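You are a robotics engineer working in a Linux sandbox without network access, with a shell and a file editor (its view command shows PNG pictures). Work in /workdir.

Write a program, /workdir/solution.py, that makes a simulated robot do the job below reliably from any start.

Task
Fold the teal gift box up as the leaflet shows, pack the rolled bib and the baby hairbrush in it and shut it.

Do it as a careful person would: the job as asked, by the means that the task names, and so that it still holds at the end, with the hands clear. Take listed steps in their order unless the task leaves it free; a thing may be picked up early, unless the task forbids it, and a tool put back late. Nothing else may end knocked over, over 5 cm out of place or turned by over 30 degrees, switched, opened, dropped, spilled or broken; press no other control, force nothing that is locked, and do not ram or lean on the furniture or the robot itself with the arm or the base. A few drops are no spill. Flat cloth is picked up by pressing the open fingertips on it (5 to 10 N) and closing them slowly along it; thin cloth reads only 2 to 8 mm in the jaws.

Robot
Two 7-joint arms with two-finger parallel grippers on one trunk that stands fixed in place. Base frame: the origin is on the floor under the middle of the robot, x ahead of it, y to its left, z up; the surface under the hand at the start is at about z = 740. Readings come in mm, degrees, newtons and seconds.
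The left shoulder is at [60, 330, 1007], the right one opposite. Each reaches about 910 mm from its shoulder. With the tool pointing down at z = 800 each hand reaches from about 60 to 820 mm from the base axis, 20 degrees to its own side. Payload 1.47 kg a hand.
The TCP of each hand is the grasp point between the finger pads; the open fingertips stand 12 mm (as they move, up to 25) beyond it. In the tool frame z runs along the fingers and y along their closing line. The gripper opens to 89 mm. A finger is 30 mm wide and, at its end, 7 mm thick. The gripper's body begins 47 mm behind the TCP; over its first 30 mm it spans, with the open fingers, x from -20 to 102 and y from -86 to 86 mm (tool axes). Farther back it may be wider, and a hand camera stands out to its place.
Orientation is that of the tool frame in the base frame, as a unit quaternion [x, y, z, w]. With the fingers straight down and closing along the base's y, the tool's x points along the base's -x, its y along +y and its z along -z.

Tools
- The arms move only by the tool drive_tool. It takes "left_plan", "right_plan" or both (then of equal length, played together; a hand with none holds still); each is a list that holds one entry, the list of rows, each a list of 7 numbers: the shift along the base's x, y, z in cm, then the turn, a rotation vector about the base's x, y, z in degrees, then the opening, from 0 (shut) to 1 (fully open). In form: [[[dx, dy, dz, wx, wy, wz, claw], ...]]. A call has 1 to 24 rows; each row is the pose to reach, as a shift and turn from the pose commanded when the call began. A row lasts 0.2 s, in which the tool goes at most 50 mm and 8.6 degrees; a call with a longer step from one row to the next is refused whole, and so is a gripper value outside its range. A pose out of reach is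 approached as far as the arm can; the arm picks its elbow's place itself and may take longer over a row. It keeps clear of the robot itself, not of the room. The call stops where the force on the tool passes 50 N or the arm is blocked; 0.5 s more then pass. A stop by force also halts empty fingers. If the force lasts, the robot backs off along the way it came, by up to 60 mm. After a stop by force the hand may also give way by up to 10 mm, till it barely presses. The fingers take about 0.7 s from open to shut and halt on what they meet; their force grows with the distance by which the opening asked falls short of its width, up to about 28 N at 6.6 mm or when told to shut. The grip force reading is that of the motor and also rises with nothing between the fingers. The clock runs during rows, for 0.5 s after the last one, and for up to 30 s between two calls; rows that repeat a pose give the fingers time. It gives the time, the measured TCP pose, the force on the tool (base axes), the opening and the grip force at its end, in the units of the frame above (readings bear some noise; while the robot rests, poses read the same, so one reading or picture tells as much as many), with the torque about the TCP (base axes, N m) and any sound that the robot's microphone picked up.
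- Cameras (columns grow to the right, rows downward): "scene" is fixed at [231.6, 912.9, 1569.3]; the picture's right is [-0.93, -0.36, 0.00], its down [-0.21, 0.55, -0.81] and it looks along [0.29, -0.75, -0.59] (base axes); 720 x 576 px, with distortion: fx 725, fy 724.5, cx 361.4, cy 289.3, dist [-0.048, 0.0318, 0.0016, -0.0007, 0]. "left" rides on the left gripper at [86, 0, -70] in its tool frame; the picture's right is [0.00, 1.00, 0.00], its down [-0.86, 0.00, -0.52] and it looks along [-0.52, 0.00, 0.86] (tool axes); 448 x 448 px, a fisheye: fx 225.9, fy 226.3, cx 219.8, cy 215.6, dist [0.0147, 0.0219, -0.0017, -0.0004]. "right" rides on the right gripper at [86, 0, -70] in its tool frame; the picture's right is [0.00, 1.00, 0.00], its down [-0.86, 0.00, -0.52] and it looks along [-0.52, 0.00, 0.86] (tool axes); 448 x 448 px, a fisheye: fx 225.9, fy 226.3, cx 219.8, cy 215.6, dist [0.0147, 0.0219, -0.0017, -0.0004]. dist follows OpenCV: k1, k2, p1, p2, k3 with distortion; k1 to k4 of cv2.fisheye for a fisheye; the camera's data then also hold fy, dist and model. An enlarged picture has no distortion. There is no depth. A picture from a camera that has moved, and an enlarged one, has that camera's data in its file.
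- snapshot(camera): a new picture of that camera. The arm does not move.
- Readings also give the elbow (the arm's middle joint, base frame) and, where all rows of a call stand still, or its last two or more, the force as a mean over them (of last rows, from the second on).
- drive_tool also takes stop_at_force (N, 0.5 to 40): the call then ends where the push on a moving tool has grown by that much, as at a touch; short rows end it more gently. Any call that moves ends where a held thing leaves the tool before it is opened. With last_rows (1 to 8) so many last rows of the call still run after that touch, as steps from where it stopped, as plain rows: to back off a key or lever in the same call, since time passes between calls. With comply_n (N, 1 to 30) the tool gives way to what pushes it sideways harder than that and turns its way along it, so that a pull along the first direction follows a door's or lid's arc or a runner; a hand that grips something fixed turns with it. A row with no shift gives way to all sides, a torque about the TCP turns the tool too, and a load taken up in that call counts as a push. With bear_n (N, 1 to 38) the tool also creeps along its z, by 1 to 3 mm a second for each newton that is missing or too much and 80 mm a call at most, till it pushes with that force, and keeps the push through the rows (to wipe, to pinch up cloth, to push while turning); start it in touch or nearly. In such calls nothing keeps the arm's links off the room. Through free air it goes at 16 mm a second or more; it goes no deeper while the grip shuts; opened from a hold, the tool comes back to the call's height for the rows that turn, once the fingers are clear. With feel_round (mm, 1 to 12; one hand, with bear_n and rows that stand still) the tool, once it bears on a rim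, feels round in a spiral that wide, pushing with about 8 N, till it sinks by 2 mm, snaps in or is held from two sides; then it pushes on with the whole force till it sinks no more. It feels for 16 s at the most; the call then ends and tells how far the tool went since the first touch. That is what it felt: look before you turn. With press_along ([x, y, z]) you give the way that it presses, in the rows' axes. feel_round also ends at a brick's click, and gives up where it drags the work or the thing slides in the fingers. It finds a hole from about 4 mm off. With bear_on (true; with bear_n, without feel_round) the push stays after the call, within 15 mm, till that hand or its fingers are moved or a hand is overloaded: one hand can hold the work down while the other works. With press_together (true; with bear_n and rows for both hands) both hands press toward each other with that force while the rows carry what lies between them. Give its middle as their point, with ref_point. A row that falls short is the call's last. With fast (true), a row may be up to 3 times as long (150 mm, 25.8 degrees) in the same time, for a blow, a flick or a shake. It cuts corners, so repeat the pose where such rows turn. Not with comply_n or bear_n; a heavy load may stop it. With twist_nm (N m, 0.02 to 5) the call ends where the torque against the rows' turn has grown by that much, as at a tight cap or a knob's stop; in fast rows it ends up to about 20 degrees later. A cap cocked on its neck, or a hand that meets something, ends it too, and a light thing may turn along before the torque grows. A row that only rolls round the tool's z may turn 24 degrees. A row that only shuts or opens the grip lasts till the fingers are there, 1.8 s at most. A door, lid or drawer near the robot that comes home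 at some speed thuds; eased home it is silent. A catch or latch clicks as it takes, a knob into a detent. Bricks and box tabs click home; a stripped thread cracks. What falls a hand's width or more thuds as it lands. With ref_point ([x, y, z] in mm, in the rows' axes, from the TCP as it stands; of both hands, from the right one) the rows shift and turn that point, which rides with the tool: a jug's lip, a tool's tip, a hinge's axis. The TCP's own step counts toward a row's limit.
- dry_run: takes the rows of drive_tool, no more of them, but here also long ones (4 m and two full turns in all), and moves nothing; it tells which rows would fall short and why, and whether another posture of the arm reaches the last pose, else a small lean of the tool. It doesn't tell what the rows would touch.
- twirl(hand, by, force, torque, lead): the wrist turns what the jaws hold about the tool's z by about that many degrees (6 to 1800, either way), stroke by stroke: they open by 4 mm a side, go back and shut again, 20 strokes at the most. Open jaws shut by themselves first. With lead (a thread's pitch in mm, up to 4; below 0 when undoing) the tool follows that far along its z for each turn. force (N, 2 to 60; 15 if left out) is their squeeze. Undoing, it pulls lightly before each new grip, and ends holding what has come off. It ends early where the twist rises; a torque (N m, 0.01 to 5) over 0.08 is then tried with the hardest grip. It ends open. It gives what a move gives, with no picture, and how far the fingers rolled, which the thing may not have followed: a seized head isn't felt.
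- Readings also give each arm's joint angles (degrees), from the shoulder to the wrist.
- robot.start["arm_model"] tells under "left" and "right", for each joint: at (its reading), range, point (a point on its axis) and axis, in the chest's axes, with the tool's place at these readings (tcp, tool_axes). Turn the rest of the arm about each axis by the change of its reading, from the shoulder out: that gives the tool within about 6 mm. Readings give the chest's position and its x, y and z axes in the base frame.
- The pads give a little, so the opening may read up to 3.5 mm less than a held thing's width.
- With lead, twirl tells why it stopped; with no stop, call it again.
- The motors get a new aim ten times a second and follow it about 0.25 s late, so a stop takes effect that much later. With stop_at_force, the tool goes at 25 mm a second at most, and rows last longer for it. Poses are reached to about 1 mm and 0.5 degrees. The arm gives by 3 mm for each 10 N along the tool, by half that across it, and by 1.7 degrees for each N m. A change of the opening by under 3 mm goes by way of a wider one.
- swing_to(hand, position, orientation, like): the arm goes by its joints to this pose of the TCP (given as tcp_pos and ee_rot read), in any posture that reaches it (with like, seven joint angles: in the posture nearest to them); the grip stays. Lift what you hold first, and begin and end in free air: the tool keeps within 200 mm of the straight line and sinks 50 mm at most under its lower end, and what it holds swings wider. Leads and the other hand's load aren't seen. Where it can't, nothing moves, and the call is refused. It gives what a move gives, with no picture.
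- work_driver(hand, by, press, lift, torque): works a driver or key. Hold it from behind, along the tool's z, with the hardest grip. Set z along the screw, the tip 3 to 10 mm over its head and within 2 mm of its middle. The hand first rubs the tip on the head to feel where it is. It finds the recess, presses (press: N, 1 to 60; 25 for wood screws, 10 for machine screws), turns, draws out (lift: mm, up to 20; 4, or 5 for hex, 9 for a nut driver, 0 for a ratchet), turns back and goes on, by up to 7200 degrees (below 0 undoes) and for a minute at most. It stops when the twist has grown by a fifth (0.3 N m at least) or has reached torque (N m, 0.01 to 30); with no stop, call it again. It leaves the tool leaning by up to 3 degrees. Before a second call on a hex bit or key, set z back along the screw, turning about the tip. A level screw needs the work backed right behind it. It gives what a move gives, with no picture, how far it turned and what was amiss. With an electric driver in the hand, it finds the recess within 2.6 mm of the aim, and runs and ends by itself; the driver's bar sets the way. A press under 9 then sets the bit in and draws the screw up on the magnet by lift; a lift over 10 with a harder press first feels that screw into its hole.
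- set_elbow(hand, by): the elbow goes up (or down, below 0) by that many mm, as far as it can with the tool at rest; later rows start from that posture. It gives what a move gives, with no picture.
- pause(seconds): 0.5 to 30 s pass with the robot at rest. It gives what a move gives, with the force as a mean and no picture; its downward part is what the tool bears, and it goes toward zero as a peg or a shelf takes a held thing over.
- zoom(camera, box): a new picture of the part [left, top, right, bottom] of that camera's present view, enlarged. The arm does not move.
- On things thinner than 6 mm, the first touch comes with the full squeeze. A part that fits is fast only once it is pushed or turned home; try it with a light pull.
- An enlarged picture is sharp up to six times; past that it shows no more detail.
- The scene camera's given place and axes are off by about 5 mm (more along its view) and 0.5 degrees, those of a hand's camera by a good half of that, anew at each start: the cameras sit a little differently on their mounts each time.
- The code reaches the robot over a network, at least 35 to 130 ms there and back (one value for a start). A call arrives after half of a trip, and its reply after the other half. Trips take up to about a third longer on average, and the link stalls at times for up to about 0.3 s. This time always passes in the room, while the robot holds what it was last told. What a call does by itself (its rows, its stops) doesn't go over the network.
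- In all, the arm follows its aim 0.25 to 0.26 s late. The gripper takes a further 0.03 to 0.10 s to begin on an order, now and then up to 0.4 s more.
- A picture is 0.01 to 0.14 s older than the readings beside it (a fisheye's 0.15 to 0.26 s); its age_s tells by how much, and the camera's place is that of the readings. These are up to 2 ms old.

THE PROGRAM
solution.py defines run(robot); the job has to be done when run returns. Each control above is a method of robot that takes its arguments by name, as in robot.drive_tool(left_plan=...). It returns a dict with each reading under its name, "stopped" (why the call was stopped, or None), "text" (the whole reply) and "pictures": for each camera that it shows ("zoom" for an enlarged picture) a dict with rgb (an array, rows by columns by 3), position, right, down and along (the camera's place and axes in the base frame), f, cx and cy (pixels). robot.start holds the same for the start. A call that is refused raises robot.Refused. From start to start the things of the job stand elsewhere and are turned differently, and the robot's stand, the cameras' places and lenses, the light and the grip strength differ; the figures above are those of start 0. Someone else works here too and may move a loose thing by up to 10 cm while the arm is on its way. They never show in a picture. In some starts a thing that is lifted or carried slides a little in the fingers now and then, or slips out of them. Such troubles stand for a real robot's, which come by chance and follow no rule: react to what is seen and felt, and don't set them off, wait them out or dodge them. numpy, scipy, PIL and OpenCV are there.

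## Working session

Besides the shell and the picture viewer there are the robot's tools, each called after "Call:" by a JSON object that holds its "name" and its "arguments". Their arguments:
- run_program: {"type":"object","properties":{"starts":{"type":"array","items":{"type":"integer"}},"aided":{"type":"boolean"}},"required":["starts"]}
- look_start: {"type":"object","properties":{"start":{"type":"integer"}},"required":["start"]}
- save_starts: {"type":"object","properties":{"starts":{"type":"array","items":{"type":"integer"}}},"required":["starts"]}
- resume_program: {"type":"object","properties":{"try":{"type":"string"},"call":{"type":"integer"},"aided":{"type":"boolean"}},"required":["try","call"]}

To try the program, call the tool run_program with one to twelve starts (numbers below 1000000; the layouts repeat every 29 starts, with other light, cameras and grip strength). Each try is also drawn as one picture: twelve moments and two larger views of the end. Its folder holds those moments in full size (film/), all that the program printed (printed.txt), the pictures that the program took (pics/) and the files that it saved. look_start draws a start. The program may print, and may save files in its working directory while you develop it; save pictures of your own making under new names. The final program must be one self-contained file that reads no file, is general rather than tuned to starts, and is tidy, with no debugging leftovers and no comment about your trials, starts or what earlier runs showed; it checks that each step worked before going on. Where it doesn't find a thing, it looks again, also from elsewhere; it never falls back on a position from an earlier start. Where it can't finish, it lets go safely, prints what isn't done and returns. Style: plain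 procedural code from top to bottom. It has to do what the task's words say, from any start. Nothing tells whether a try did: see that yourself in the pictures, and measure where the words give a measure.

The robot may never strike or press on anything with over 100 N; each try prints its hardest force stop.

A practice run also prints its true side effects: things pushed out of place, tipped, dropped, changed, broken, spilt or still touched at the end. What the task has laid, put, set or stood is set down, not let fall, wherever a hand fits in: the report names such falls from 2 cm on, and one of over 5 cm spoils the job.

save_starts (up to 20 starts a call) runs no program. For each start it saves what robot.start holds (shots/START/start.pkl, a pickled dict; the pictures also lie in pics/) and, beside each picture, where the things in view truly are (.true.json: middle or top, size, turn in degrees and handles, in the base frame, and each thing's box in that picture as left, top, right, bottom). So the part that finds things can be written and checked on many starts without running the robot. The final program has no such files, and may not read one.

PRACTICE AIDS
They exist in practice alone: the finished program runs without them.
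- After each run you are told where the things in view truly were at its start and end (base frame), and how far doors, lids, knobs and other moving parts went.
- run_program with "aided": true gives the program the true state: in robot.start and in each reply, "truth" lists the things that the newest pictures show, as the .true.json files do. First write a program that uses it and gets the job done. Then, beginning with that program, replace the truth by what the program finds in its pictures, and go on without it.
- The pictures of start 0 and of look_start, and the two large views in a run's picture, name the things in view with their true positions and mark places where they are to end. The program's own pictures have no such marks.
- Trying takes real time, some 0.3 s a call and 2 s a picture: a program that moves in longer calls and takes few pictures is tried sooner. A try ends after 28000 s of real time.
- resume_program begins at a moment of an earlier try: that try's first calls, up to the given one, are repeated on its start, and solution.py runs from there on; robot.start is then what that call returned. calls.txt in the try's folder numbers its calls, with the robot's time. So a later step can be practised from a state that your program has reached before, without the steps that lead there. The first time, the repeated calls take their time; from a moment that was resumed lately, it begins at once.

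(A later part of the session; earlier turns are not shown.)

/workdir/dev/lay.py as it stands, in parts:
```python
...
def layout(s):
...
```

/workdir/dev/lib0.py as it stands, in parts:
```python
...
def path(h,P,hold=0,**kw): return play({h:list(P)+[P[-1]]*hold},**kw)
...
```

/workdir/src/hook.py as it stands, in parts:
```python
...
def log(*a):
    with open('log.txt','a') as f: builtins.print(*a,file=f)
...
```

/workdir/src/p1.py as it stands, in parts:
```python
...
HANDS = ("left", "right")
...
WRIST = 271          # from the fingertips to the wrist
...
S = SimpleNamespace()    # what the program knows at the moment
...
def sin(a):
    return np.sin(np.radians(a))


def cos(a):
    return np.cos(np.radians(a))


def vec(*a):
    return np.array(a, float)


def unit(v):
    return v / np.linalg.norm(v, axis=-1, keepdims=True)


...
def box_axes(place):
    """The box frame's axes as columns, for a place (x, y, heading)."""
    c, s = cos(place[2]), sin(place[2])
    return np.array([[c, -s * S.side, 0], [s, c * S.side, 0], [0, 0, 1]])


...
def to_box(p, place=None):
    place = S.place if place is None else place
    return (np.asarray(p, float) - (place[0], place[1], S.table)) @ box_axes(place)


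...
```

```bash
cd /workdir; cat dev/lay.py; cat dev/mont.py; cat dev/l.sh; cat dev/kin.py; ls runs/048_start2 runs/048_start2/pics; cat runs/048_start2/pics/005*.json; ls shots/0 shots/0/pics; cat shots/0/pics/*left*.true.json | head -120
```

```text
import json,glob,numpy as np,pickle
def layout(s):
    T={}
    for f in glob.glob(f'/workdir/shots/{s}/pics/*.true.json'):
        for t in json.load(open(f))['things']: T.setdefault(t['name'],t)
    b=T['teal gift box'];c=np.array(b['centre'][:2])
    lid=None
    for n,sg in (('lid',1),('lid flap',1),('back wall',1),('front wall',-1),('inner wall',-1)):
        if 'teal gift box '+n in T: lid=sg*(np.array(T['teal gift box '+n]['centre'][:2])-c);break
    a=np.radians(b['yaw']);by=np.array([-np.sin(a),np.cos(a)])
    if lid is not None and by@lid<0: by=-by
    bx=np.array([by[1],-by[0]])
    if bx[0]<0: bx=-bx
    return c,bx,by,T
if __name__=='__main__':
  for s in range(29):
    c,bx,by,T=layout(s);m=np.sign(by[1])
    F=np.array([60,-330*m]);L=np.array([60,330*m])
    P=lambda x,y:c+bx*x+by*y
    d=lambda p,S:np.linalg.norm(p-S)
    loc=lambda n:(np.array(T[n]['centre'][:2])-c)@np.array([bx,by]).T if n in T else (0,0)
    print('%2d c %4.0f %4.0f yaw %4.0f m%+d | farside F %3.0f L %3.0f | base F %3.0f L %3.0f | lid F %3.0f L %3.0f | farwing L %3.0f flap %3.0f| bib %4.0f %4.0f brush %4.0f %4.0f'%(s,*c,np.degrees(np.arctan2(bx[1]*m,bx[0])),m,d(P(150,0),F),d(P(150,0),L),d(c,F),d(c,L),d(P(0,200),F),d(P(0,200),L),d(P(137,215),L),d(P(0,318),L),*loc('rolled bib'),*loc('baby hairbrush')))
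import sys,glob,cv2,numpy as np
d=sorted(glob.glob('/workdir/runs/*'))[-1] if len(sys.argv)<4 else glob.glob('/workdir/runs/%s*'%sys.argv[3])[0]
pat=sys.argv[1];sel=eval('np.s_['+sys.argv[2]+']') if len(sys.argv)>2 else np.s_[:]
fs=sorted(glob.glob(d+'/pics/*'+pat+'.png'))[sel];print([f.split('/')[-1] for f in fs])
ims=[cv2.imread(f) for f in fs];n=len(ims);c=min(n,2 if n<=4 else 3);w=1200//c if n>1 else 720;h=int(w*ims[0].shape[0]/ims[0].shape[1])
ims=[cv2.resize(i,(w,h),interpolation=cv2.INTER_AREA) for i in ims]+[np.zeros((h,w,3),np.uint8)]*(-n%c)
cv2.imwrite('/workdir/tmp/a.png',np.vstack([np.hstack(ims[i:i+c]) for i in range(0,len(ims),c)]))
#!/bin/bash
cd /workdir; d=$(ls -d runs/* | tail -1); echo $d; cat $d/log.txt | sed -E "s/ (${2:-xx})=[0-9]+//g" | cut -c1-200 | tail -${1:-70}
import numpy as np,pickle
from scipy.spatial.transform import Rotation as Rot
def fk(m,q):
    R=np.eye(3);t=np.zeros(3);pts=[];axs=[]
    for a,p,d in zip(np.array(m['axis']),np.array(m['point']),np.radians(np.array(q)-m['at'])):
        pts.append(R@p+t);axs.append(R@a)
        Q=Rot.from_rotvec(a/np.linalg.norm(a)*d).as_matrix()
        t=t+R@(p-Q@p);R=R@Q
    return R@m['tcp']+t+[0,0,1007],R@np.array(m['tool_axes']).T,np.array(pts)+[0,0,1007],np.array(axs)
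def ik(m,p,R,q0,rest=None,it=200):
    q=np.array(q0,float);lo,hi=np.array(m['range']).T
    for i in range(it):
        t,M,P,A=fk(m,q)
        e=np.r_[p-t,200*Rot.from_matrix(R.as_matrix()@M.T).as_rotvec()]
        J=np.vstack([np.cross(A,t-P).T,200*A.T])
        Ji=J.T@np.linalg.inv(J@J.T+100*np.eye(6))
        d=Ji@e
        if i<it-30: d+=(np.eye(7)-Ji@J)@np.radians(np.array([0,0,-q[2],0,-.3*q[4],0,0]))*.1
        d*=min(1,.3/(abs(d).max()+1e-9))
        q=np.clip(q+np.degrees(d),lo,hi)
    t,M,P,A=fk(m,q)
    return q,np.linalg.norm(e),np.linalg.norm(P[4]-P[0])
runs/048_start2:
calls.txt
film
film.png
log.txt
pics
printed.txt
solution.py

runs/048_start2/pics:
000_left.json
000_left.png
000_right.json
000_right.png
000_scene.json
000_scene.png
005_left.json
005_left.png
006_right.json
006_right.png
009_left.json
009_left.png
010_right.json
010_right.png
{"position": [645.4, 200.2, 1093.9], "right": [-0.0001, -1.0, 0.0022], "down": [-0.8548, 0.0013, 0.5188], "along": [-0.5188, -0.0019, -0.8548], "f": 225.9, "cx": 219.8, "cy": 215.6, "fy": 226.3, "dist": [0.0147, 0.0219, -0.0017, -0.0004], "model": "fisheye", "age_s": 0.19}shots/0:
pics
start.pkl

shots/0/pics:
000_left.json
000_left.png
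000_left.true.json
000_right.json
000_right.png
000_right.true.json
000_scene.json
000_scene.png
000_scene.true.json
{"time_s": 0.0, "things": [{"name": "teal gift box", "centre": [609.0, -131.0, 741.0], "size": [193.0, 153.0, 3.0], "yaw": -7.0, "tilt": 0, "foot_top_z": [740.0, 743.0], "box": [78, 172, 156, 263]}, {"name": "rolled bib", "centre": [717.0, 280.0, 753.0], "size": [131.0, 47.0, 25.0], "yaw": 29.0, "tilt": 0, "foot_top_z": [740.0, 765.0], "box": [290, 242, 318, 286]}, {"name": "teal gift box inside", "top": [609.0, -130.0, 743.0], "size": [166.0, 116.0], "yaw": -7.0}, {"name": "baby hairbrush", "centre": [629.0, -412.0, 752.0], "size": [136.0, 42.0, 25.0], "yaw": 24.0, "tilt": 0, "foot_top_z": [740.0, 765.0], "box": [7, 205, 45, 251]}, {"name": "teal gift box left front ear", "centre": [475.0, -218.0, 741.0], "handles": [[482.0, -242.0, 741.0]], "moves": "turns", "axis": [-0.99, 0.12, 0.0], "pivot": [478.0, -189.0, 741.0], "now": -0.0, "shut_open": [90.0, 0.0], "box": [50, 149, 81, 179]}, {"name": "teal gift box inner wall", "centre": [590.0, -293.0, 741.0], "handles": [[587.0, -311.0, 741.0]], "moves": "turns", "axis": [-0.99, 0.12, 0.0], "pivot": [593.0, -267.0, 741.0], "now": -0.0, "shut_open": [90.0, 0.0], "box": [37, 173, 74, 249]}, {"name": "teal gift box wall top", "centre": [593.0, -264.0, 741.0], "moves": "turns", "axis": [-0.99, 0.12, 0.0], "pivot": [594.0, -260.0, 741.0], "now": -0.0, "shut_open": [90.0, 0.0], "box": [54, 175, 75, 249]}, {"name": "teal gift box front wall", "centre": [597.0, -234.0, 741.0], "moves": "turns", "axis": [-0.99, 0.12, 0.0], "pivot": [600.0, -207.0, 741.0], "now": -0.0, "shut_open": [90.0, 0.0], "box": [56, 172, 94, 254]}, {"name": "teal gift box left lid wing", "centre": [522.0, 85.0, 741.0], "handles": [[507.0, 100.0,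 741.0]], "moves": "turns", "axis": [0.12, 0.99, 0.0], "pivot": [542.0, 79.0, 741.0], "now": 0.0, "shut_open": [90.0, 0.0], "box": [184, 167, 256, 197]}, {"name": "teal gift box left back ear", "centre": [499.0, -15.0, 741.0], "handles": [[513.0, 6.0, 741.0]], "moves": "turns", "axis": [0.99, -0.12, 0.0], "pivot": [495.0, -44.0, 741.0], "now": 0.0, "shut_open": [90.0, 0.0], "box": [148, 154, 184, 185]}, {"name": "teal gift box left side", "centre": [487.0, -117.0, 741.0], "moves": "turns", "axis": [0.12, 0.99, 0.0], "pivot": [513.0, -120.0, 741.0], "now": 0.0, "shut_open": [90.0, 0.0], "box": [73, 143, 152, 186]}, {"name": "teal gift box lid", "centre": [633.0, 68.0, 741.0], "moves": "turns", "axis": [0.99, -0.12, 0.0], "pivot": [625.0, -3.0, 741.0], "now": 0.0, "shut_open": [90.0, 0.0], "box": [178, 187, 260, 270]}, {"name": "thumb nut", "centre": [525.0, -560.0, 748.0], "size": [28.0, 28.0, 17.0], "yaw": 90.0, "tilt": 0, "foot_top_z": [740.0, 757.0], "box": [-26, 189, -16, 201]}, {"name": "teal gift box back wall", "centre": [622.0, -29.0, 741.0], "moves": "turns", "axis": [0.99, -0.12, 0.0], "pivot": [618.0, -55.0, 741.0], "now": -0.0, "shut_open": [90.0, 0.0], "box": [152, 182, 182, 266]}, {"name": "teal gift box right front ear", "centre": [719.0, -248.0, 741.0], "handles": [[712.0, -270.0, 741.0]], "moves": "turns", "axis": [-0.99, 0.12, 0.0], "pivot": [723.0, -219.0, 741.0], "now": -0.0, "shut_open": [90.0, 0.0], "box": [75, 250, 99, 269]}, {"name": "teal gift box lid flap", "centre": [644.0, 161.0, 741.0], "handles": [[646.0, 176.0, 741.0]], "moves": "turns", "axis": [0.99, -0.12, 0.0], "pivot": [642.0, 139.0, 741.0], "now": 0.0, "shut_open": [90.0, 0.0], "box": [242, 199, 281, 269]}]}
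```

View /workdir/tmp/a.png

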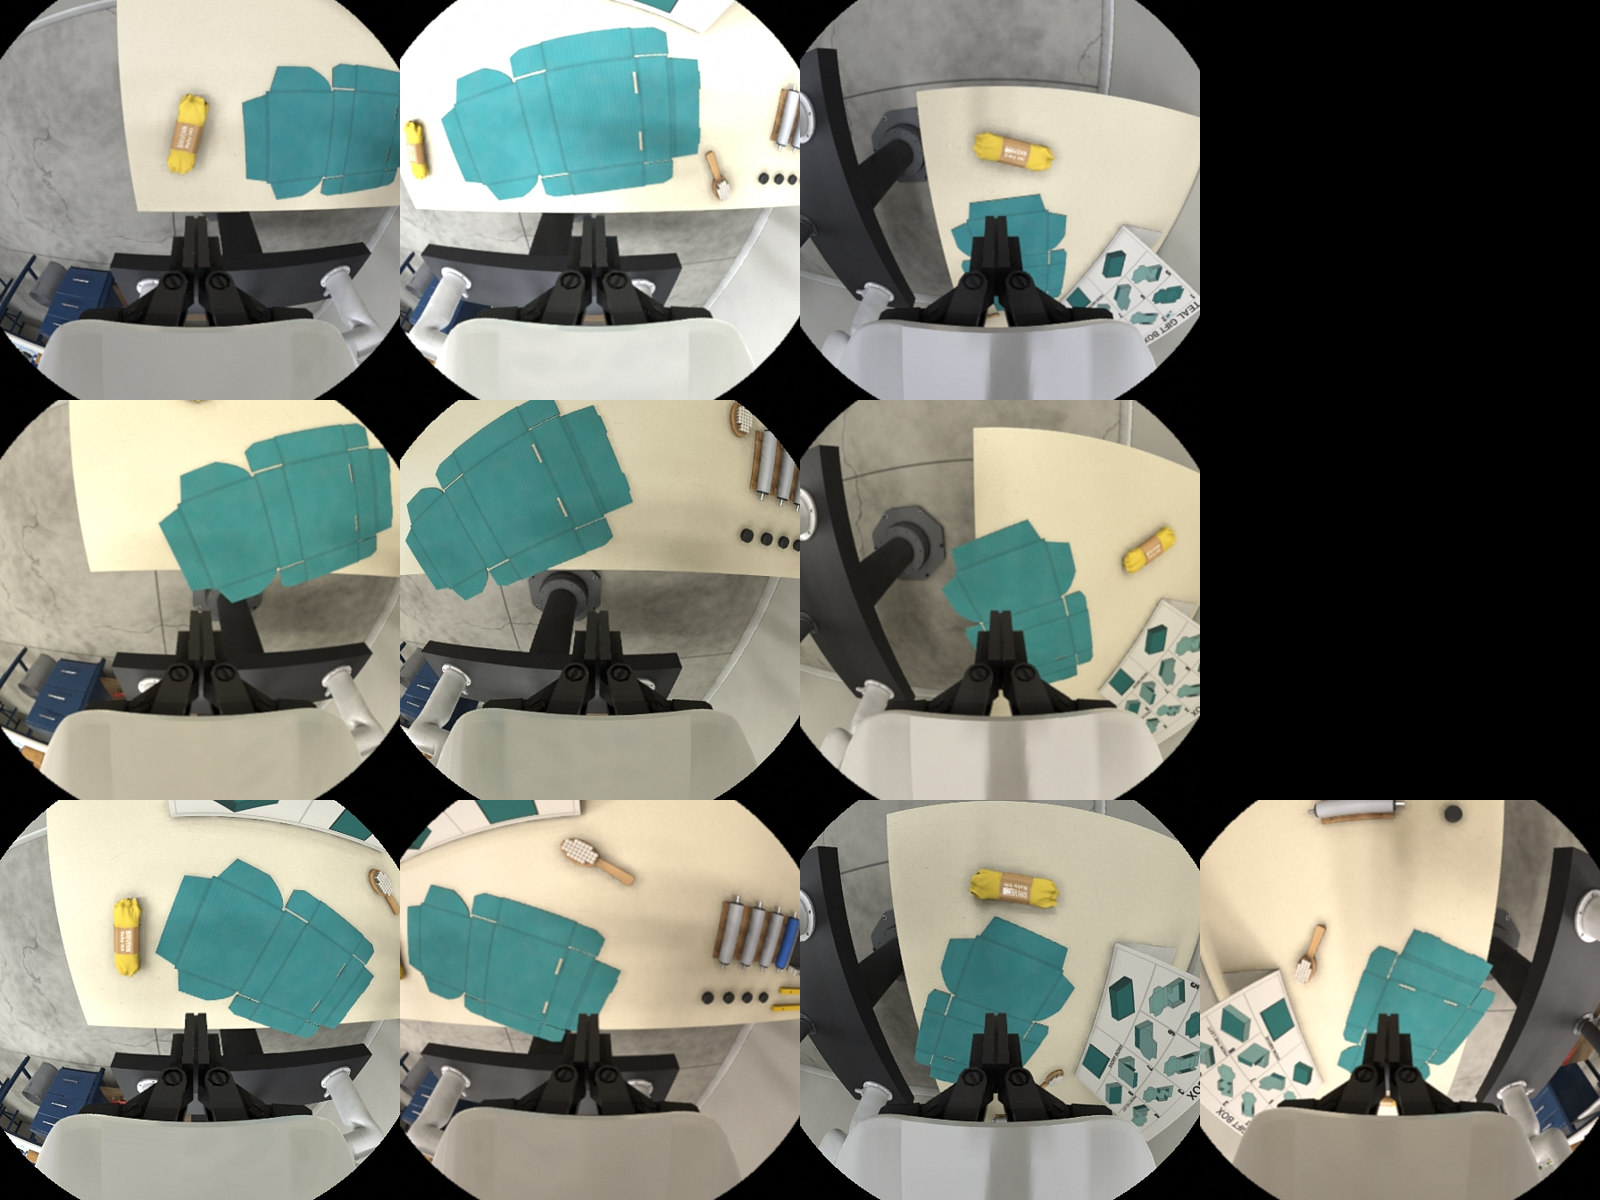

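```bash
cd /workdir; cat > tmp/v.py <<'E'
import cv2,numpy as np,json,glob
out=[]
for s in (0,3,5,7,11,13,16,20,22,27):
    row=[]
    for name,cam in (('baby hairbrush','right'),('rolled bib','left')):
        im=cv2.imread(f'shots/{s}/pics/000_{cam}.png');T={t['name']:t for t in json.load(open(f'shots/{s}/pics/000_{cam}.true.json'))['things']}
        if name in T:
            b=T[name]['box'];c=((b[0]+b[2])/2,(b[1]+b[3])/2)
            row.append(cv2.resize(cv2.getRectSubPix(im,(120,120),c),(240,240),interpolation=cv2.INTER_CUBIC))
        else: row.append(np.zeros((240,240,3),np.uint8))
    out.append(np.vstack(row))
cv2.imwrite('tmp/a.png',np.vstack([np.hstack(out[:5]),np.hstack(out[5:])]))
names={}
for s in range(29):
    for f in glob.glob(f'shots/{s}/pics/*.true.json'):
        for t in json.load(open(f))['things']:
            if 'teal gift box ' not in t['name'] and 'centre' in t: names.setdefault(t['name'],{})[s]=(t['centre'],t.get('size'))
for n,v in names.items():
    C=np.array([c for c,_ in v.values()]);print(n,len(v),C.min(0),C.max(0),list(v.values())[0][1])
E
python3 tmp/v.py
```

```text
teal gift box 29 [ 470. -206.  741.] [625. 114. 741.] [193.0, 153.0, 3.0]
rolled bib 29 [408. 212. 753.] [868. 435. 753.] [131.0, 47.0, 25.0]
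baby hairbrush 29 [ 472. -511.  752.] [ 832. -206.  752.] [136.0, 42.0, 25.0]
thumb nut 20 [ 425. -796.  748.] [ 575. -410.  748.] [28.0, 28.0, 17.0]
guide rail 2 [ 496. -930.  748.] [ 538. -830.  748.] [340.0, 16.0, 16.0]
plain roller 6 [ 580. -638.  760.] [ 730. -418.  760.] [28.0, 28.0, 154.0]
brake roller 1 [ 630. -598.  760.] [ 630. -598.  760.] [28.0, 28.0, 154.0]
roller rest 1 [ 630. -510.  745.] [ 630. -510.  745.] [224.0, 120.0, 11.0]
roller frame 1 [ 635. -830.  770.] [ 635. -830.  770.] [350.0, 161.0, 61.0]
```

View /workdir/tmp/a.png

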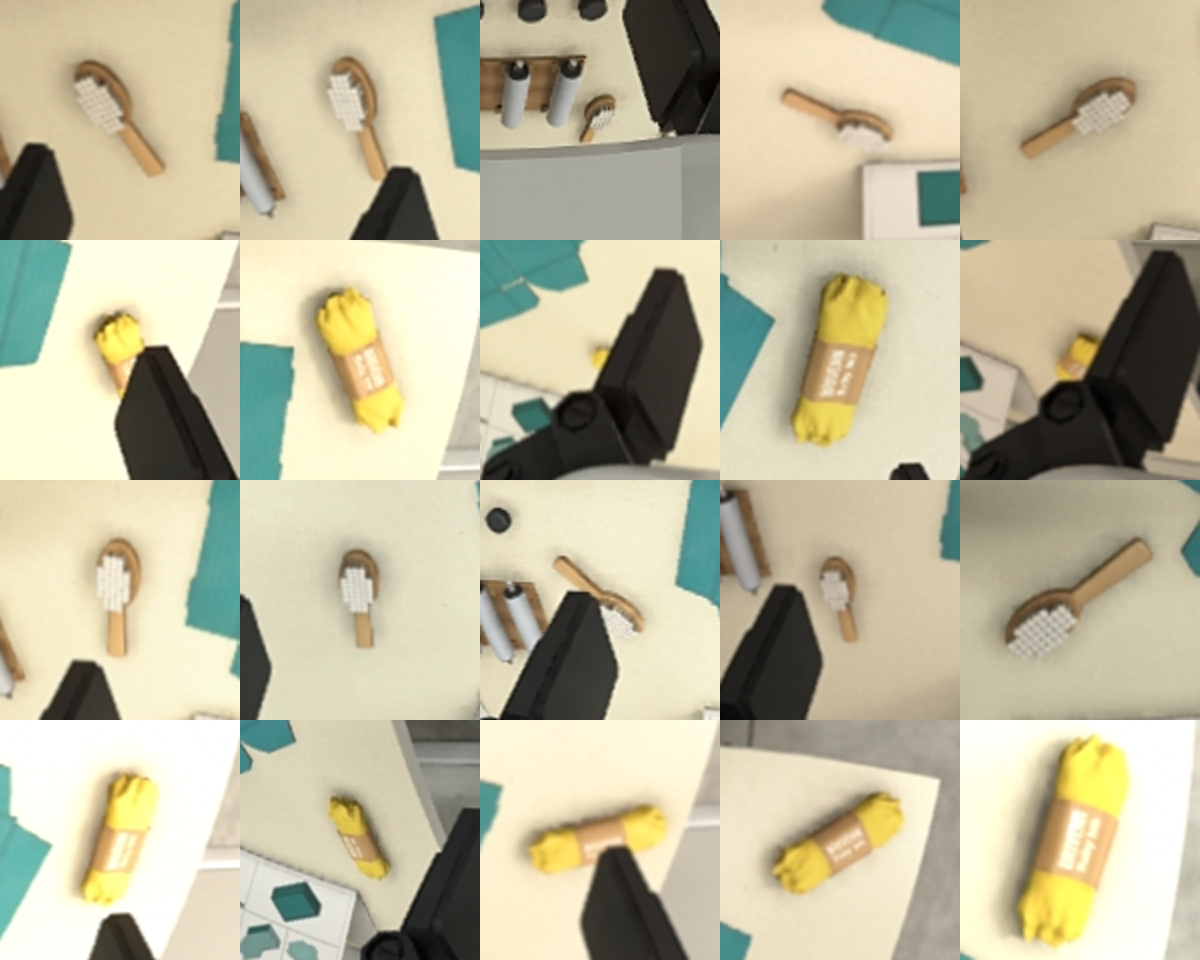

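```bash
cd /workdir; cat > src/p2.py <<'E'


# ---------------------------------------------------------------- the shapes of the things

END = {-1: "near", 1: "far"}
Panel = namedtuple("Panel", "parent hinge outward outline")


def blank_panels():
    """The flat blank: each panel's parent, a point of its hinge, its direction and its outline."""
    def whole(*half):
        return list(half) + [(-x, y) for x, y in half[::-1]]

    panels = {
        "base": Panel(None, (0, 0), Y, whole((96.5, -76.5), (96.5, 76.5))),
        "front wall": Panel("base", (0, -76.5), -Y, whole((98, -76.5), (98, -129.5))),
        "wall top": Panel("front wall", (0, -129.5), -Y, whole((96, -129.5), (96, -136.5))),
        "inner wall": Panel("wall top", (0, -136.5), -Y, whole((94, -136.5), (91, -186.5))),
        "back wall": Panel("base", (0, 76.5), Y, whole((97, 76.5), (97, 129.5))),
        "lid": Panel("back wall", (0, 129.5), Y, whole((92, 129.5), (92, 272.5))),
        "flap": Panel("lid", (0, 272.5), Y, whole((87, 272.5), (76, 317.5)))}
    for sx, end in END.items():
        def half(*outline, sy=1):
            return [(sx * x, sy * y) for x, y in outline]

        ear = (99, 73.4), (147.5, 73.4), (147.5, 112), (138, 132), (99, 132)
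        panels[end + " side"] = Panel("base", (sx * 96.5, 0), sx * X,
                                      half((96.5, -73.5), (149.5, -73.5), (149.5, 73.5), (96.5, 73.5)))
        panels[end + " front ear"] = Panel(end + " side", (0, -73.4), -Y, half(*ear, sy=-1))
        panels[end + " back ear"] = Panel(end + " side", (0, 73.4), Y, half(*ear))
        panels[end + " tab"] = Panel("inner wall", (0, -186.5), -Y,
                                     half((36, -180), (70, -180), (70, -189.5), (36, -189.5)))
        panels[end + " wing"] = Panel("lid", (sx * 92, 0), sx * X, half(
            (92, 135), (110, 141), (124, 153), (133, 168), (137, 186), (137, 248), (92, 265)))
    return panels


PANELS = blank_panels()


def folded(folds):
    """Each panel's mid-plane corners and normal in the box frame, for the hinge angles in folds."""
    motions, faces = {None: (np.eye(3), np.zeros(3))}, {}
    for name, panel in PANELS.items():
        turn, shift = motions[panel.parent]
        if folds.get(name):
            hinge = vec(*panel.hinge, 1.5)
            fold = Rotation.from_rotvec(np.cross(panel.outward, Z) * np.radians(folds[name])).as_matrix()
            turn, shift = turn @ fold, shift + turn @ (hinge - fold @ hinge)
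        motions[name] = turn, shift
        faces[name] = np.array([(*p, 1.5) for p in panel.outline]) @ turn.T + shift, turn[:, 2]
    return faces


def grid(*ranges):
    return np.stack(np.meshgrid(*ranges, indexing="ij"), -1).reshape(-1, len(ranges)).astype(float)


def spread(reach, step):
    return np.arange(-round(reach / step), round(reach / step) + 1) * step


def panel_points(folds):
    """Points spread over all panels."""
    shares = grid([.15, .5, .85], [.1, .37, .63, .9])
    points = []
    for name, (corners, _) in folded(folds).items():
        if "tab" not in name and name != "wall top":
            a, b, c, d = corners[[0, len(corners) // 2 - 1, -2, -1]]
            points += [(a + (b - a) * u) * (1 - v) + (d + (c - d) * u) * v for u, v in shares]
    return np.array(points)


def rim(half_length, half_width, z, x=0, squareness=1):
    """Points round an oval, or with a small squareness a rounded oblong."""
    a = np.arange(5, 360, 10)
    u, v = (np.sign(f(a)) * abs(f(a)) ** squareness for f in (cos, sin))
    return np.column_stack([x + half_length * u, half_width * v, z + 0 * a])


# What the pictures show at points on and round each thing: (points, colour, weight).
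# Their x is the long axis; the brush's points toward its head.
LOOKS = {
    "bib": [(grid([-58, -48, -38, -30, 30, 38, 48, 58], [-15, 0, 15], [17]), "yellow", 2),
            (grid(spread(16, 8), [-16, 16], [17]), "wood", .5),
            (rim(76, 33, 12, squareness=.3), "plain", 1.5)],
    "brush": [(grid(np.arange(-64, 1, 4), [-4, 0, 4], [9]), "wood", 2),
              (rim(33, 18, 8, x=33), "wood", 1),
              (grid(np.arange(17, 52, 5), [-7, 0, 7], [24]), "pale", 1),
              (grid(np.arange(-72, -8, 4), [-15, 15], [7]), "plain", 1),
              (np.r_[rim(44, 31, 8, x=33)[np.r_[0:13, 23:36]], grid([-75], spread(8, 2), [7])],
               "plain", 1)]}
LOOKS["bib"][1:] = LOOKS["bib"][1:]


# ---------------------------------------------------------------- pictures

def ramp(value, low, high):
    return np.clip((value - low) / (high - low), 0, 1)


def camera(view, mount=None):
    """The camera's place and its axes as rows, corrected for how it sits on its mount."""
    mount = S.mounts[view.hand] if mount is None else mount
    return (view.eye + mount[:3] @ view.axes,
            Rotation.from_rotvec(mount[3:], degrees=True).as_matrix() @ view.axes)


def bent(angle, k):
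    square = angle * angle
    return angle * (1 + square * (k[0] + square * (k[1] + square * (k[2] + square * k[3]))))


def pixel_rays(view, pixels):
    """Unit rays of pixels (column, row), in the camera's axes."""
    flat = (pixels - view.centre) / view.focal
    radius = np.linalg.norm(flat, axis=-1, keepdims=True) + 1e-9
    angle = radius.copy()
    for _ in range(8):
        angle *= radius / bent(angle, view.dist)
    return np.concatenate([flat / radius * np.sin(angle), np.cos(angle)], -1)


def read_at(view, image, points):
    """The image's values where points of the base frame are seen; 0 outside the picture."""
    eye, axes = camera(view)
    p = ((points - eye) @ axes.T).astype(np.float32).reshape(-1, points.shape[-2], 3)
    radius = np.hypot(p[..., 0], p[..., 1]) + 1e-6
    scale = bent(np.minimum(np.arctan2(radius, p[..., 2]), 1.5), view.dist) / radius
    u, v = ((p[..., i] * scale * view.focal[i] + view.centre[i]).astype(np.float32) for i in (0, 1))
    return cv2.remap(image, u, v, cv2.INTER_LINEAR)


def clear_pixels(view, rays, other_arm):
    """The pixels that neither the lens's rim, the own gripper's body nor the other arm covers."""
    clear = rays[..., 2] > cos(63)
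    clear[int(.76 * len(clear)):] = False
    for centre, radius in other_arm:
        toward = view.axes @ (centre - view.eye)
        clear &= rays @ toward < np.sqrt(max(0, toward @ toward - radius ** 2))
    return clear


def arm_balls(hand, readings):
    """Balls that cover an arm from the gripper's body to the elbow."""
    tcp, elbow = vec(*readings[hand + "_tcp_pos"]), vec(*readings[hand + "_elbow"])
    x, _, z = Rotation.from_quat(readings[hand + "_ee_rot"]).as_matrix().T
    wrist = tcp - z * (WRIST - 25)
    return ([(tcp - z * back, 55) for back in range(80, WRIST, 30)] + [(tcp - z * 85 + x * 70, 42)]
            + [(wrist + (elbow - wrist) * t, 62) for t in np.linspace(0, 1, 10)])


def make_view(hand, picture, readings):
    """A picture with its camera and, for each colour, a map: 1 for it, -1 against it, 0 unknown."""
    view = SimpleNamespace(hand=hand, eye=vec(*picture["position"]), dist=picture["dist"],
                           axes=np.array([picture[k] for k in ("right", "down", "along")], float),
                           focal=vec(picture["f"], picture["fy"]), centre=vec(picture["cx"], picture["cy"]))
    rgb = cv2.GaussianBlur(picture["rgb"].astype(np.float32), (0, 0), .7)
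    r, g, b = rgb.transpose(2, 0, 1)
    rays = pixel_rays(view, np.indices(r.shape)[::-1].transpose(1, 2, 0).astype(float))
    clear = clear_pixels(view, rays, arm_balls(HANDS[hand == "left"], readings))
    teal = ramp((g - r) / (g + r + 30), .12, .24) * ramp((g - b) / (g + b + 30), -.2, -.12)
    light = rgb.mean(2)
    top = clear & (light >= np.percentile(light[clear], 85))
    warmth = (r - b) / (r + b + 20)
    table_warmth, table_light = np.median(warmth[top]), np.median(light[top])
    warm = ramp(warmth - max(.07, table_warmth), .06, .14) * ramp(light / table_light, .15, .25)
    yellow = warm * ramp((g - b) / (abs(r - b) + 10), .6, .72)
    bright = ramp(light / table_light, .45, .6) * (1 - teal) * (1 - warm)
    table = bright * ramp(warmth - table_warmth, -.075, -.04)
    maps = {"teal": teal - bright, "yellow": 2 * yellow - warm - bright - teal,
            "wood": warm - 2 * yellow - bright - teal, "pale": bright - warm - teal,
            "plain": table + teal - warm - .5 * (bright - table), "table": 2 * table - 1 + teal,
            "clear": 1, "light": np.log(light + 20), "warm": warm}
    view.maps = {name: (image * clear).astype(np.float32) for name, image in maps.items()}
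    view.outline = pixel_rays(view, outline_pixels((g + b) / 2 - r, teal * clear, bright * clear))
    known = np.zeros_like(clear)
    known[::3, ::3] = abs(view.maps["teal"][::3, ::3]) > .8
    view.rays, view.is_teal = rays[known], view.maps["teal"][known] > 0
    return view


def outline_pixels(signal, teal, bright):
    """Where teal meets something light, to a fraction of a pixel."""
    block = np.ones((7, 7), np.uint8)
    high, low = cv2.dilate(signal, block), cv2.erode(signal, block)
    inside = (signal > (high + low) / 2).astype(np.uint8)
    border = inside > cv2.erode(inside, cv2.getStructuringElement(cv2.MORPH_CROSS, (3, 3)))
    for shown in (teal, bright):
        border &= cv2.dilate((shown > .9).astype(np.uint8), block[:5, :5]) > 0
    slope = np.stack(np.gradient(signal)[::-1], -1)[border]
    shift = ((high + low) / 2 - signal)[border, None] * slope / ((slope ** 2).sum(1, keepdims=True) + 1e-6)
    return (np.argwhere(border)[:, ::-1] + shift)[np.linalg.norm(shift, axis=1) < 1.5]


def look(hand):
    S.last = S.robot.snapshot(camera=hand)
    return make_view(hand, S.last["pictures"][hand], S.last)


def top_view(view, name, xs, ys, z=0):
    """One of the view's maps laid out on the table: a row for each x, a column for each y."""
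    return read_at(view, view.maps[name], grid(xs, ys, [S.table + z]).reshape(len(xs), len(ys), 3))


# ---------------------------------------------------------------- finding things

def agreement(views, looks, places, side=1):
    """For each place (x, y, heading), how well the pictures show the thing there, from -1 to 1."""
    total = np.zeros(len(places))
    c, s = cos(places[:, 2:]), sin(places[:, 2:])
    for points, colour, weight in looks:
        x, y, z = points.T * vec(1, side, 1)[:, None]
        placed = np.stack([places[:, :1] + c * x - s * y, places[:, 1:2] + s * x + c * y,
                           S.table + z + 0 * c], -1)
        for view in views:
            total += weight * read_at(view, view.maps[colour], placed).mean(1)
    return total / len(views) / sum(weight for _, _, weight in looks)


def best_place(views, looks, places, step, side=1):
    """The best of the places, refined on finer and finer grids, and its agreement."""
    for step in step / 2 ** np.arange(1, 5):
        best = places[np.argmax(agreement(views, looks, places, side))]
        places = best + grid(*[spread(2, 1)] * 3) * step
    scores = agreement(views, looks, places, side)
    return places[scores >= scores.max() - .003].mean(0), scores.max()


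def find_thing(name, views, near=None):
    """The place of the bib or the brush in the view that shows it best, or None."""
    found = []
    xs, ys = np.arange(250, 1050, 4), np.arange(-700, 700, 4)
    for view in views:
        seeds = cv2.dilate(top_view(view, "warm", xs, ys, 10), np.ones((5, 5)))[::3, ::3] > .7
        seeds = grid(xs[::3], ys[::3])[seeds.ravel()]
        if near is not None:
            seeds = seeds[np.linalg.norm(seeds - near[:2], axis=1) < 170]
        if len(seeds):
            places = np.array([(*seed, heading) for seed in seeds for heading in range(0, 360, 12)])
            found.append(best_place([view], LOOKS[name], places[:32000], vec(12, 12, 12)))
    return max(found, key=lambda f: f[1], default=(None, 0))


def beyond_outline(view, rays, place, faces, mount=None):
    """How far rays of the camera pass outside the box's outline, in pixels."""
    eye, axes = camera(view, mount)
    eye = to_box(eye, place)
    corners = np.array([np.resize(c, (8, 3)) if len(c) == 4 else np.r_[c, c[[0] * (8 - len(c))]]
                        for c, _ in faces.values()]) - eye
    normals = np.array([normal for _, normal in faces.values()])[:, None]
    corners -= 1.5 * normals * np.sign((corners * normals).sum(2, keepdims=True))
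    planes = np.cross(corners, np.roll(corners, -1, 1))
    planes = np.where(planes.any(2, keepdims=True), planes, planes[:, :1])
    planes = -unit(planes) * np.sign((planes * corners.mean(1, keepdims=True)).sum(2, keepdims=True))
    return (planes @ (rays @ axes @ box_axes(place)).T).max(1).min(0) * view.focal[0]


def fit_box(views, loose=(), calibrate=False):
    """Refine the box's place, the angles of the loose panels and, on request, the cameras'
    mounts, so that its outline matches the pictures. Gives the number of pixels that match."""
    first = np.r_[S.place, [S.folds.get(name, 0) for name in loose], np.zeros(len(views))]
    doubt = np.r_[30, 30, 10, [6] * len(loose), [.3] * len(views)]
    if calibrate:
        first, doubt = np.r_[first, np.zeros(12)], np.r_[doubt, [3, 3, 3, .3, .3, .3] * 2]

    def unpack(p):
        mounts = dict(zip(HANDS, p[-12:].reshape(2, 6))) if calibrate else S.mounts
        return p[:3], {**S.folds, **dict(zip(loose, p[3:]))}, mounts

    def misses(p, rays):
        place, folds, mounts = unpack(p)
        faces = folded(folds)
        return [beyond_outline(view, r, place, faces, mounts[view.hand]) - bloom
                for view, r, bloom in zip(views, rays, p[3 + len(loose):])]

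    p = first
    for reach in (8, 4, 2, 1.2):
        near = [view.outline[abs(miss) < reach][::2]
                for view, miss in zip(views, misses(p, [view.outline for view in views]))]
        p = least_squares(lambda q: np.r_[np.concatenate(misses(q, near)) / reach, (q - first) / doubt],
                          p, x_scale=doubt, loss="soft_l1", max_nfev=6).x
    S.place, S.folds, S.mounts = unpack(p)
    return sum(2 * len(rays) for rays in near)


def mismatch(views, folds):
    """For the pixels round the box, how many contradict it with these folds."""
    faces, count = folded(folds), 0
    for view in views:
        beyond = beyond_outline(view, view.rays, S.place, faces)
        count += np.sum(np.where(view.is_teal, ramp(beyond, .5, 2) * (beyond < 70), ramp(-beyond, .5, 2)))
    return 9 * count
E
cat > tmp/t1.py <<'E'
import sys,json,glob,time,pickle,re
exec(open('src/p1.py').read()+open('src/p2.py').read())
np.set_printoptions(precision=2,suppress=True,linewidth=200)
sys.path.insert(0,'dev');import lay
S.table=740.;S.mounts={h:np.zeros(6) for h in HANDS};S.side=1
for s in range(29):
    st=pickle.load(open(f'shots/{s}/start.pkl','rb'));t0=time.time()
    V=[make_view(h,st['pictures'][h],st) for h in HANDS];t1=time.time()
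    c,bx,by,T=lay.layout(s);o='%2d'%s
    for n,tn in (('bib','rolled bib'),('brush','baby hairbrush')):
        for v in V:
            p,sc=find_thing(n,[v])
            if p is None: o+=' |      none      ';continue
            e=p[:2]-T[tn]['centre'][:2];a=(p[2]-T[tn]['yaw']+90)%180-90
            o+=' | %.2f %4.0f %4.0f %3.0f'%(sc,*e,a)
    print(o,'%.1f %.1f'%(t1-t0,time.time()-t1))
E
python3 tmp/t1.py
```

```text
Traceback (most recent call last):
  File "/workdir/tmp/t1.py", line 12, in <module>
    p,sc=find_thing(n,[v])
         ~~~~~~~~~~^^^^^^^
  File "<string>", line 468, in find_thing
  File "<string>", line 450, in best_place
ValueError: operands could not be broadcast together with shapes (3,) (4,) 
```

```bash
cd /workdir; python3 - <<'E'
s=open('src/p2.py').read()
s=s.replace("""    for step in step / 2 ** np.arange(1, 5):
        best = places[np.argmax(agreement(views, looks, places, side))]
        places = best + grid(*[spread(2, 1)] * 3) * step
""","""    for share in (.5, .25, .12, .06):
        best = places[np.argmax(agreement(views, looks, places, side))]
        places = best + grid(*[spread(2, 1)] * 3) * step * share
""").replace('LOOKS["bib"][1:] = LOOKS["bib"][1:]\n','')
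open('src/p2.py','w').write(s)
E
python3 tmp/t1.py
```

```text
 0 | 0.50  -12   11  21 | 0.52    0    0   2 | 0.74   -6    6   4 | 0.82   -6    4  -1 0.1 0.2
 1 | 0.50   -2   -8  -8 | 0.66   -7  -20 -11 | 0.46  180  658 -87 | 0.81   -1   -4  -1 0.1 0.1
 2 | 0.87    0   -5   2 | 0.05   68 -848  -5 | 0.59   31   17 -20 | 0.63  100 -139 -34 0.1 0.1
 3 | 0.99    2   -1   1 | 0.63    4    2   1 | 0.75   -1   11  -0 | 0.65   23    0 -19 0.1 0.2
 4 | 0.85   -2    5  -1 | 0.22    7   -7  14 | 0.87   -9   10   0 | 0.67  -15   65   6 0.1 0.1
 5 | 0.26  -79    9 -87 | 0.28  -39  -12  33 | 0.15    8  640  85 | 0.48   61  711  63 0.1 0.1
 6 | 0.75   -1    2   2 | 0.48    1   -0 -13 | 0.58   42   15   3 | 0.85   -4    0   1 0.1 0.1
 7 | 1.00    1   -3   1 | 0.68    1  -13  -2 | 0.79  -10    7   4 | 0.85   -9   -8  -0 0.1 0.2
 8 | 0.84   -4   -2   1 | 0.59   -5    1  -2 | 0.85   -0   -0   0 | 0.84   -4   -3  -1 0.1 0.2
 9 | 0.99    1    0  -0 | 0.58   -0   -2   3 | 0.84    0    6  -1 | 0.88   -3    4  -2 0.1 0.2
10 | 0.86   -1   -5   1 | 0.26   11 -705  55 | 0.82   -5   11  -0 | 0.54   42  -28  -8 0.1 0.1
11 | 0.17  -54   63 -11 | 0.50   -5   -5  -2 | 0.43  209  591  11 | 0.81    0   -5  -1 0.1 0.2
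12 | 0.96   -0    0   1 | 0.33    9   -1  16 | 0.76   -9    9  -1 | 0.87   -2   -3   2 0.1 0.2
13 | 0.92   -0   -1   2 | 0.61    8    8  -1 | 0.74   -1    4   2 | 0.77    6   -4  -0 0.1 0.2
14 | 0.88    7    2   1 | 0.21   70   12  67 | 0.51    3   26  23 | 0.64 -123  -98  57 0.1 0.1
15 | 0.95    3    3   0 | 0.12   77 -666  16 | 0.29  -62  693  59 | 0.50   75 -209  72 0.1 0.1
16 | 0.66    9   -2   2 | 0.62   21    9  -2 | 0.43  141  631 -36 | 0.58  -68 -180   2 0.1 0.1
17 | 0.89   -3   -5   1 | 0.24   42 -704  57 | 0.39 -124  784  43 | 0.58    3   -1 -20 0.1 0.1
18 | 0.80   -2    5   1 | 0.08  197 -752 -18 | 0.77   -7   14  -1 | 0.63  -70  -62 -18 0.1 0.2
19 | 0.79   -0    8   1 | 0.62    4   -3   3 | 0.67  102 -106 -89 | 0.80    2   -6   1 0.1 0.2
20 | 0.83    0    1  -1 | 0.69   -1    7  -1 | 0.66   -2   11  -3 | 0.82   -8    0   1 0.1 0.2
21 | 0.94    2   10  -2 | 0.02    3 -998  33 | 0.78   -7    8   2 | 0.52  -46 -188 -46 0.1 0.1
22 | 0.98   -7    0  -1 | 0.42    5   -7  -7 | 0.81  -10    5  -3 | 0.70   -0    0   0 0.1 0.2
23 | 0.98    1   -2   2 | 0.19  156 -618 -15 | 0.80   -5   -4  -1 | 0.54   18   50  -3 0.1 0.1
24 | 0.21   38   22 -44 | 0.75    1   -6   3 | 0.26  241  752 -87 | 0.86  -10   -0   1 0.1 0.1
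25 |      none       | 0.09  -78 -969 -16 |      none       | 0.83   -2   -7  -3 0.1 0.1
26 | 0.61    4   -2 -10 | 0.75    1    4   3 | 0.41   63  594 -57 | 0.86   -8   -0   1 0.1 0.1
27 | 1.00    2   -2  -1 | 0.10  126 -1019  -7 | 0.87   -7   16   1 | 0.85   -4   -4   0 0.1 0.1
28 | 0.97   -4   -1  -1 | 0.43    1   -9  -8 | 0.65   28  -20 -17 | 0.73   -1   -5  -0 0.1 0.2
```

```bash
cd /workdir; cat > tmp/t2.py <<'E'
exec(open('tmp/t1.py').read().split('for s in range')[0])
rows=[]
for s,h in ((2,'right'),(14,'right'),(19,'left'),(1,'left')):
    st=pickle.load(open(f'shots/{s}/start.pkl','rb'));v=make_view(h,st['pictures'][h],st)
    m=v.maps;im=st['pictures'][h]['rgb'][...,::-1].copy()
    c=np.clip(np.dstack([m['teal'],m['yellow'],m['wood']]),0,1)*255
    c=np.where((m['clear']==0)[...,None],60,c+np.clip(m['table']-np.clip(m['teal'],0,1),0,1)[...,None]*120)
    rows.append(np.vstack([im,np.clip(c,0,255).astype(np.uint8)]))
cv2.imwrite('tmp/a.png',cv2.resize(np.hstack(rows),None,fx=.85,fy=.85,interpolation=cv2.INTER_AREA))
E
python3 tmp/t2.py
```

```text
(no output)
```

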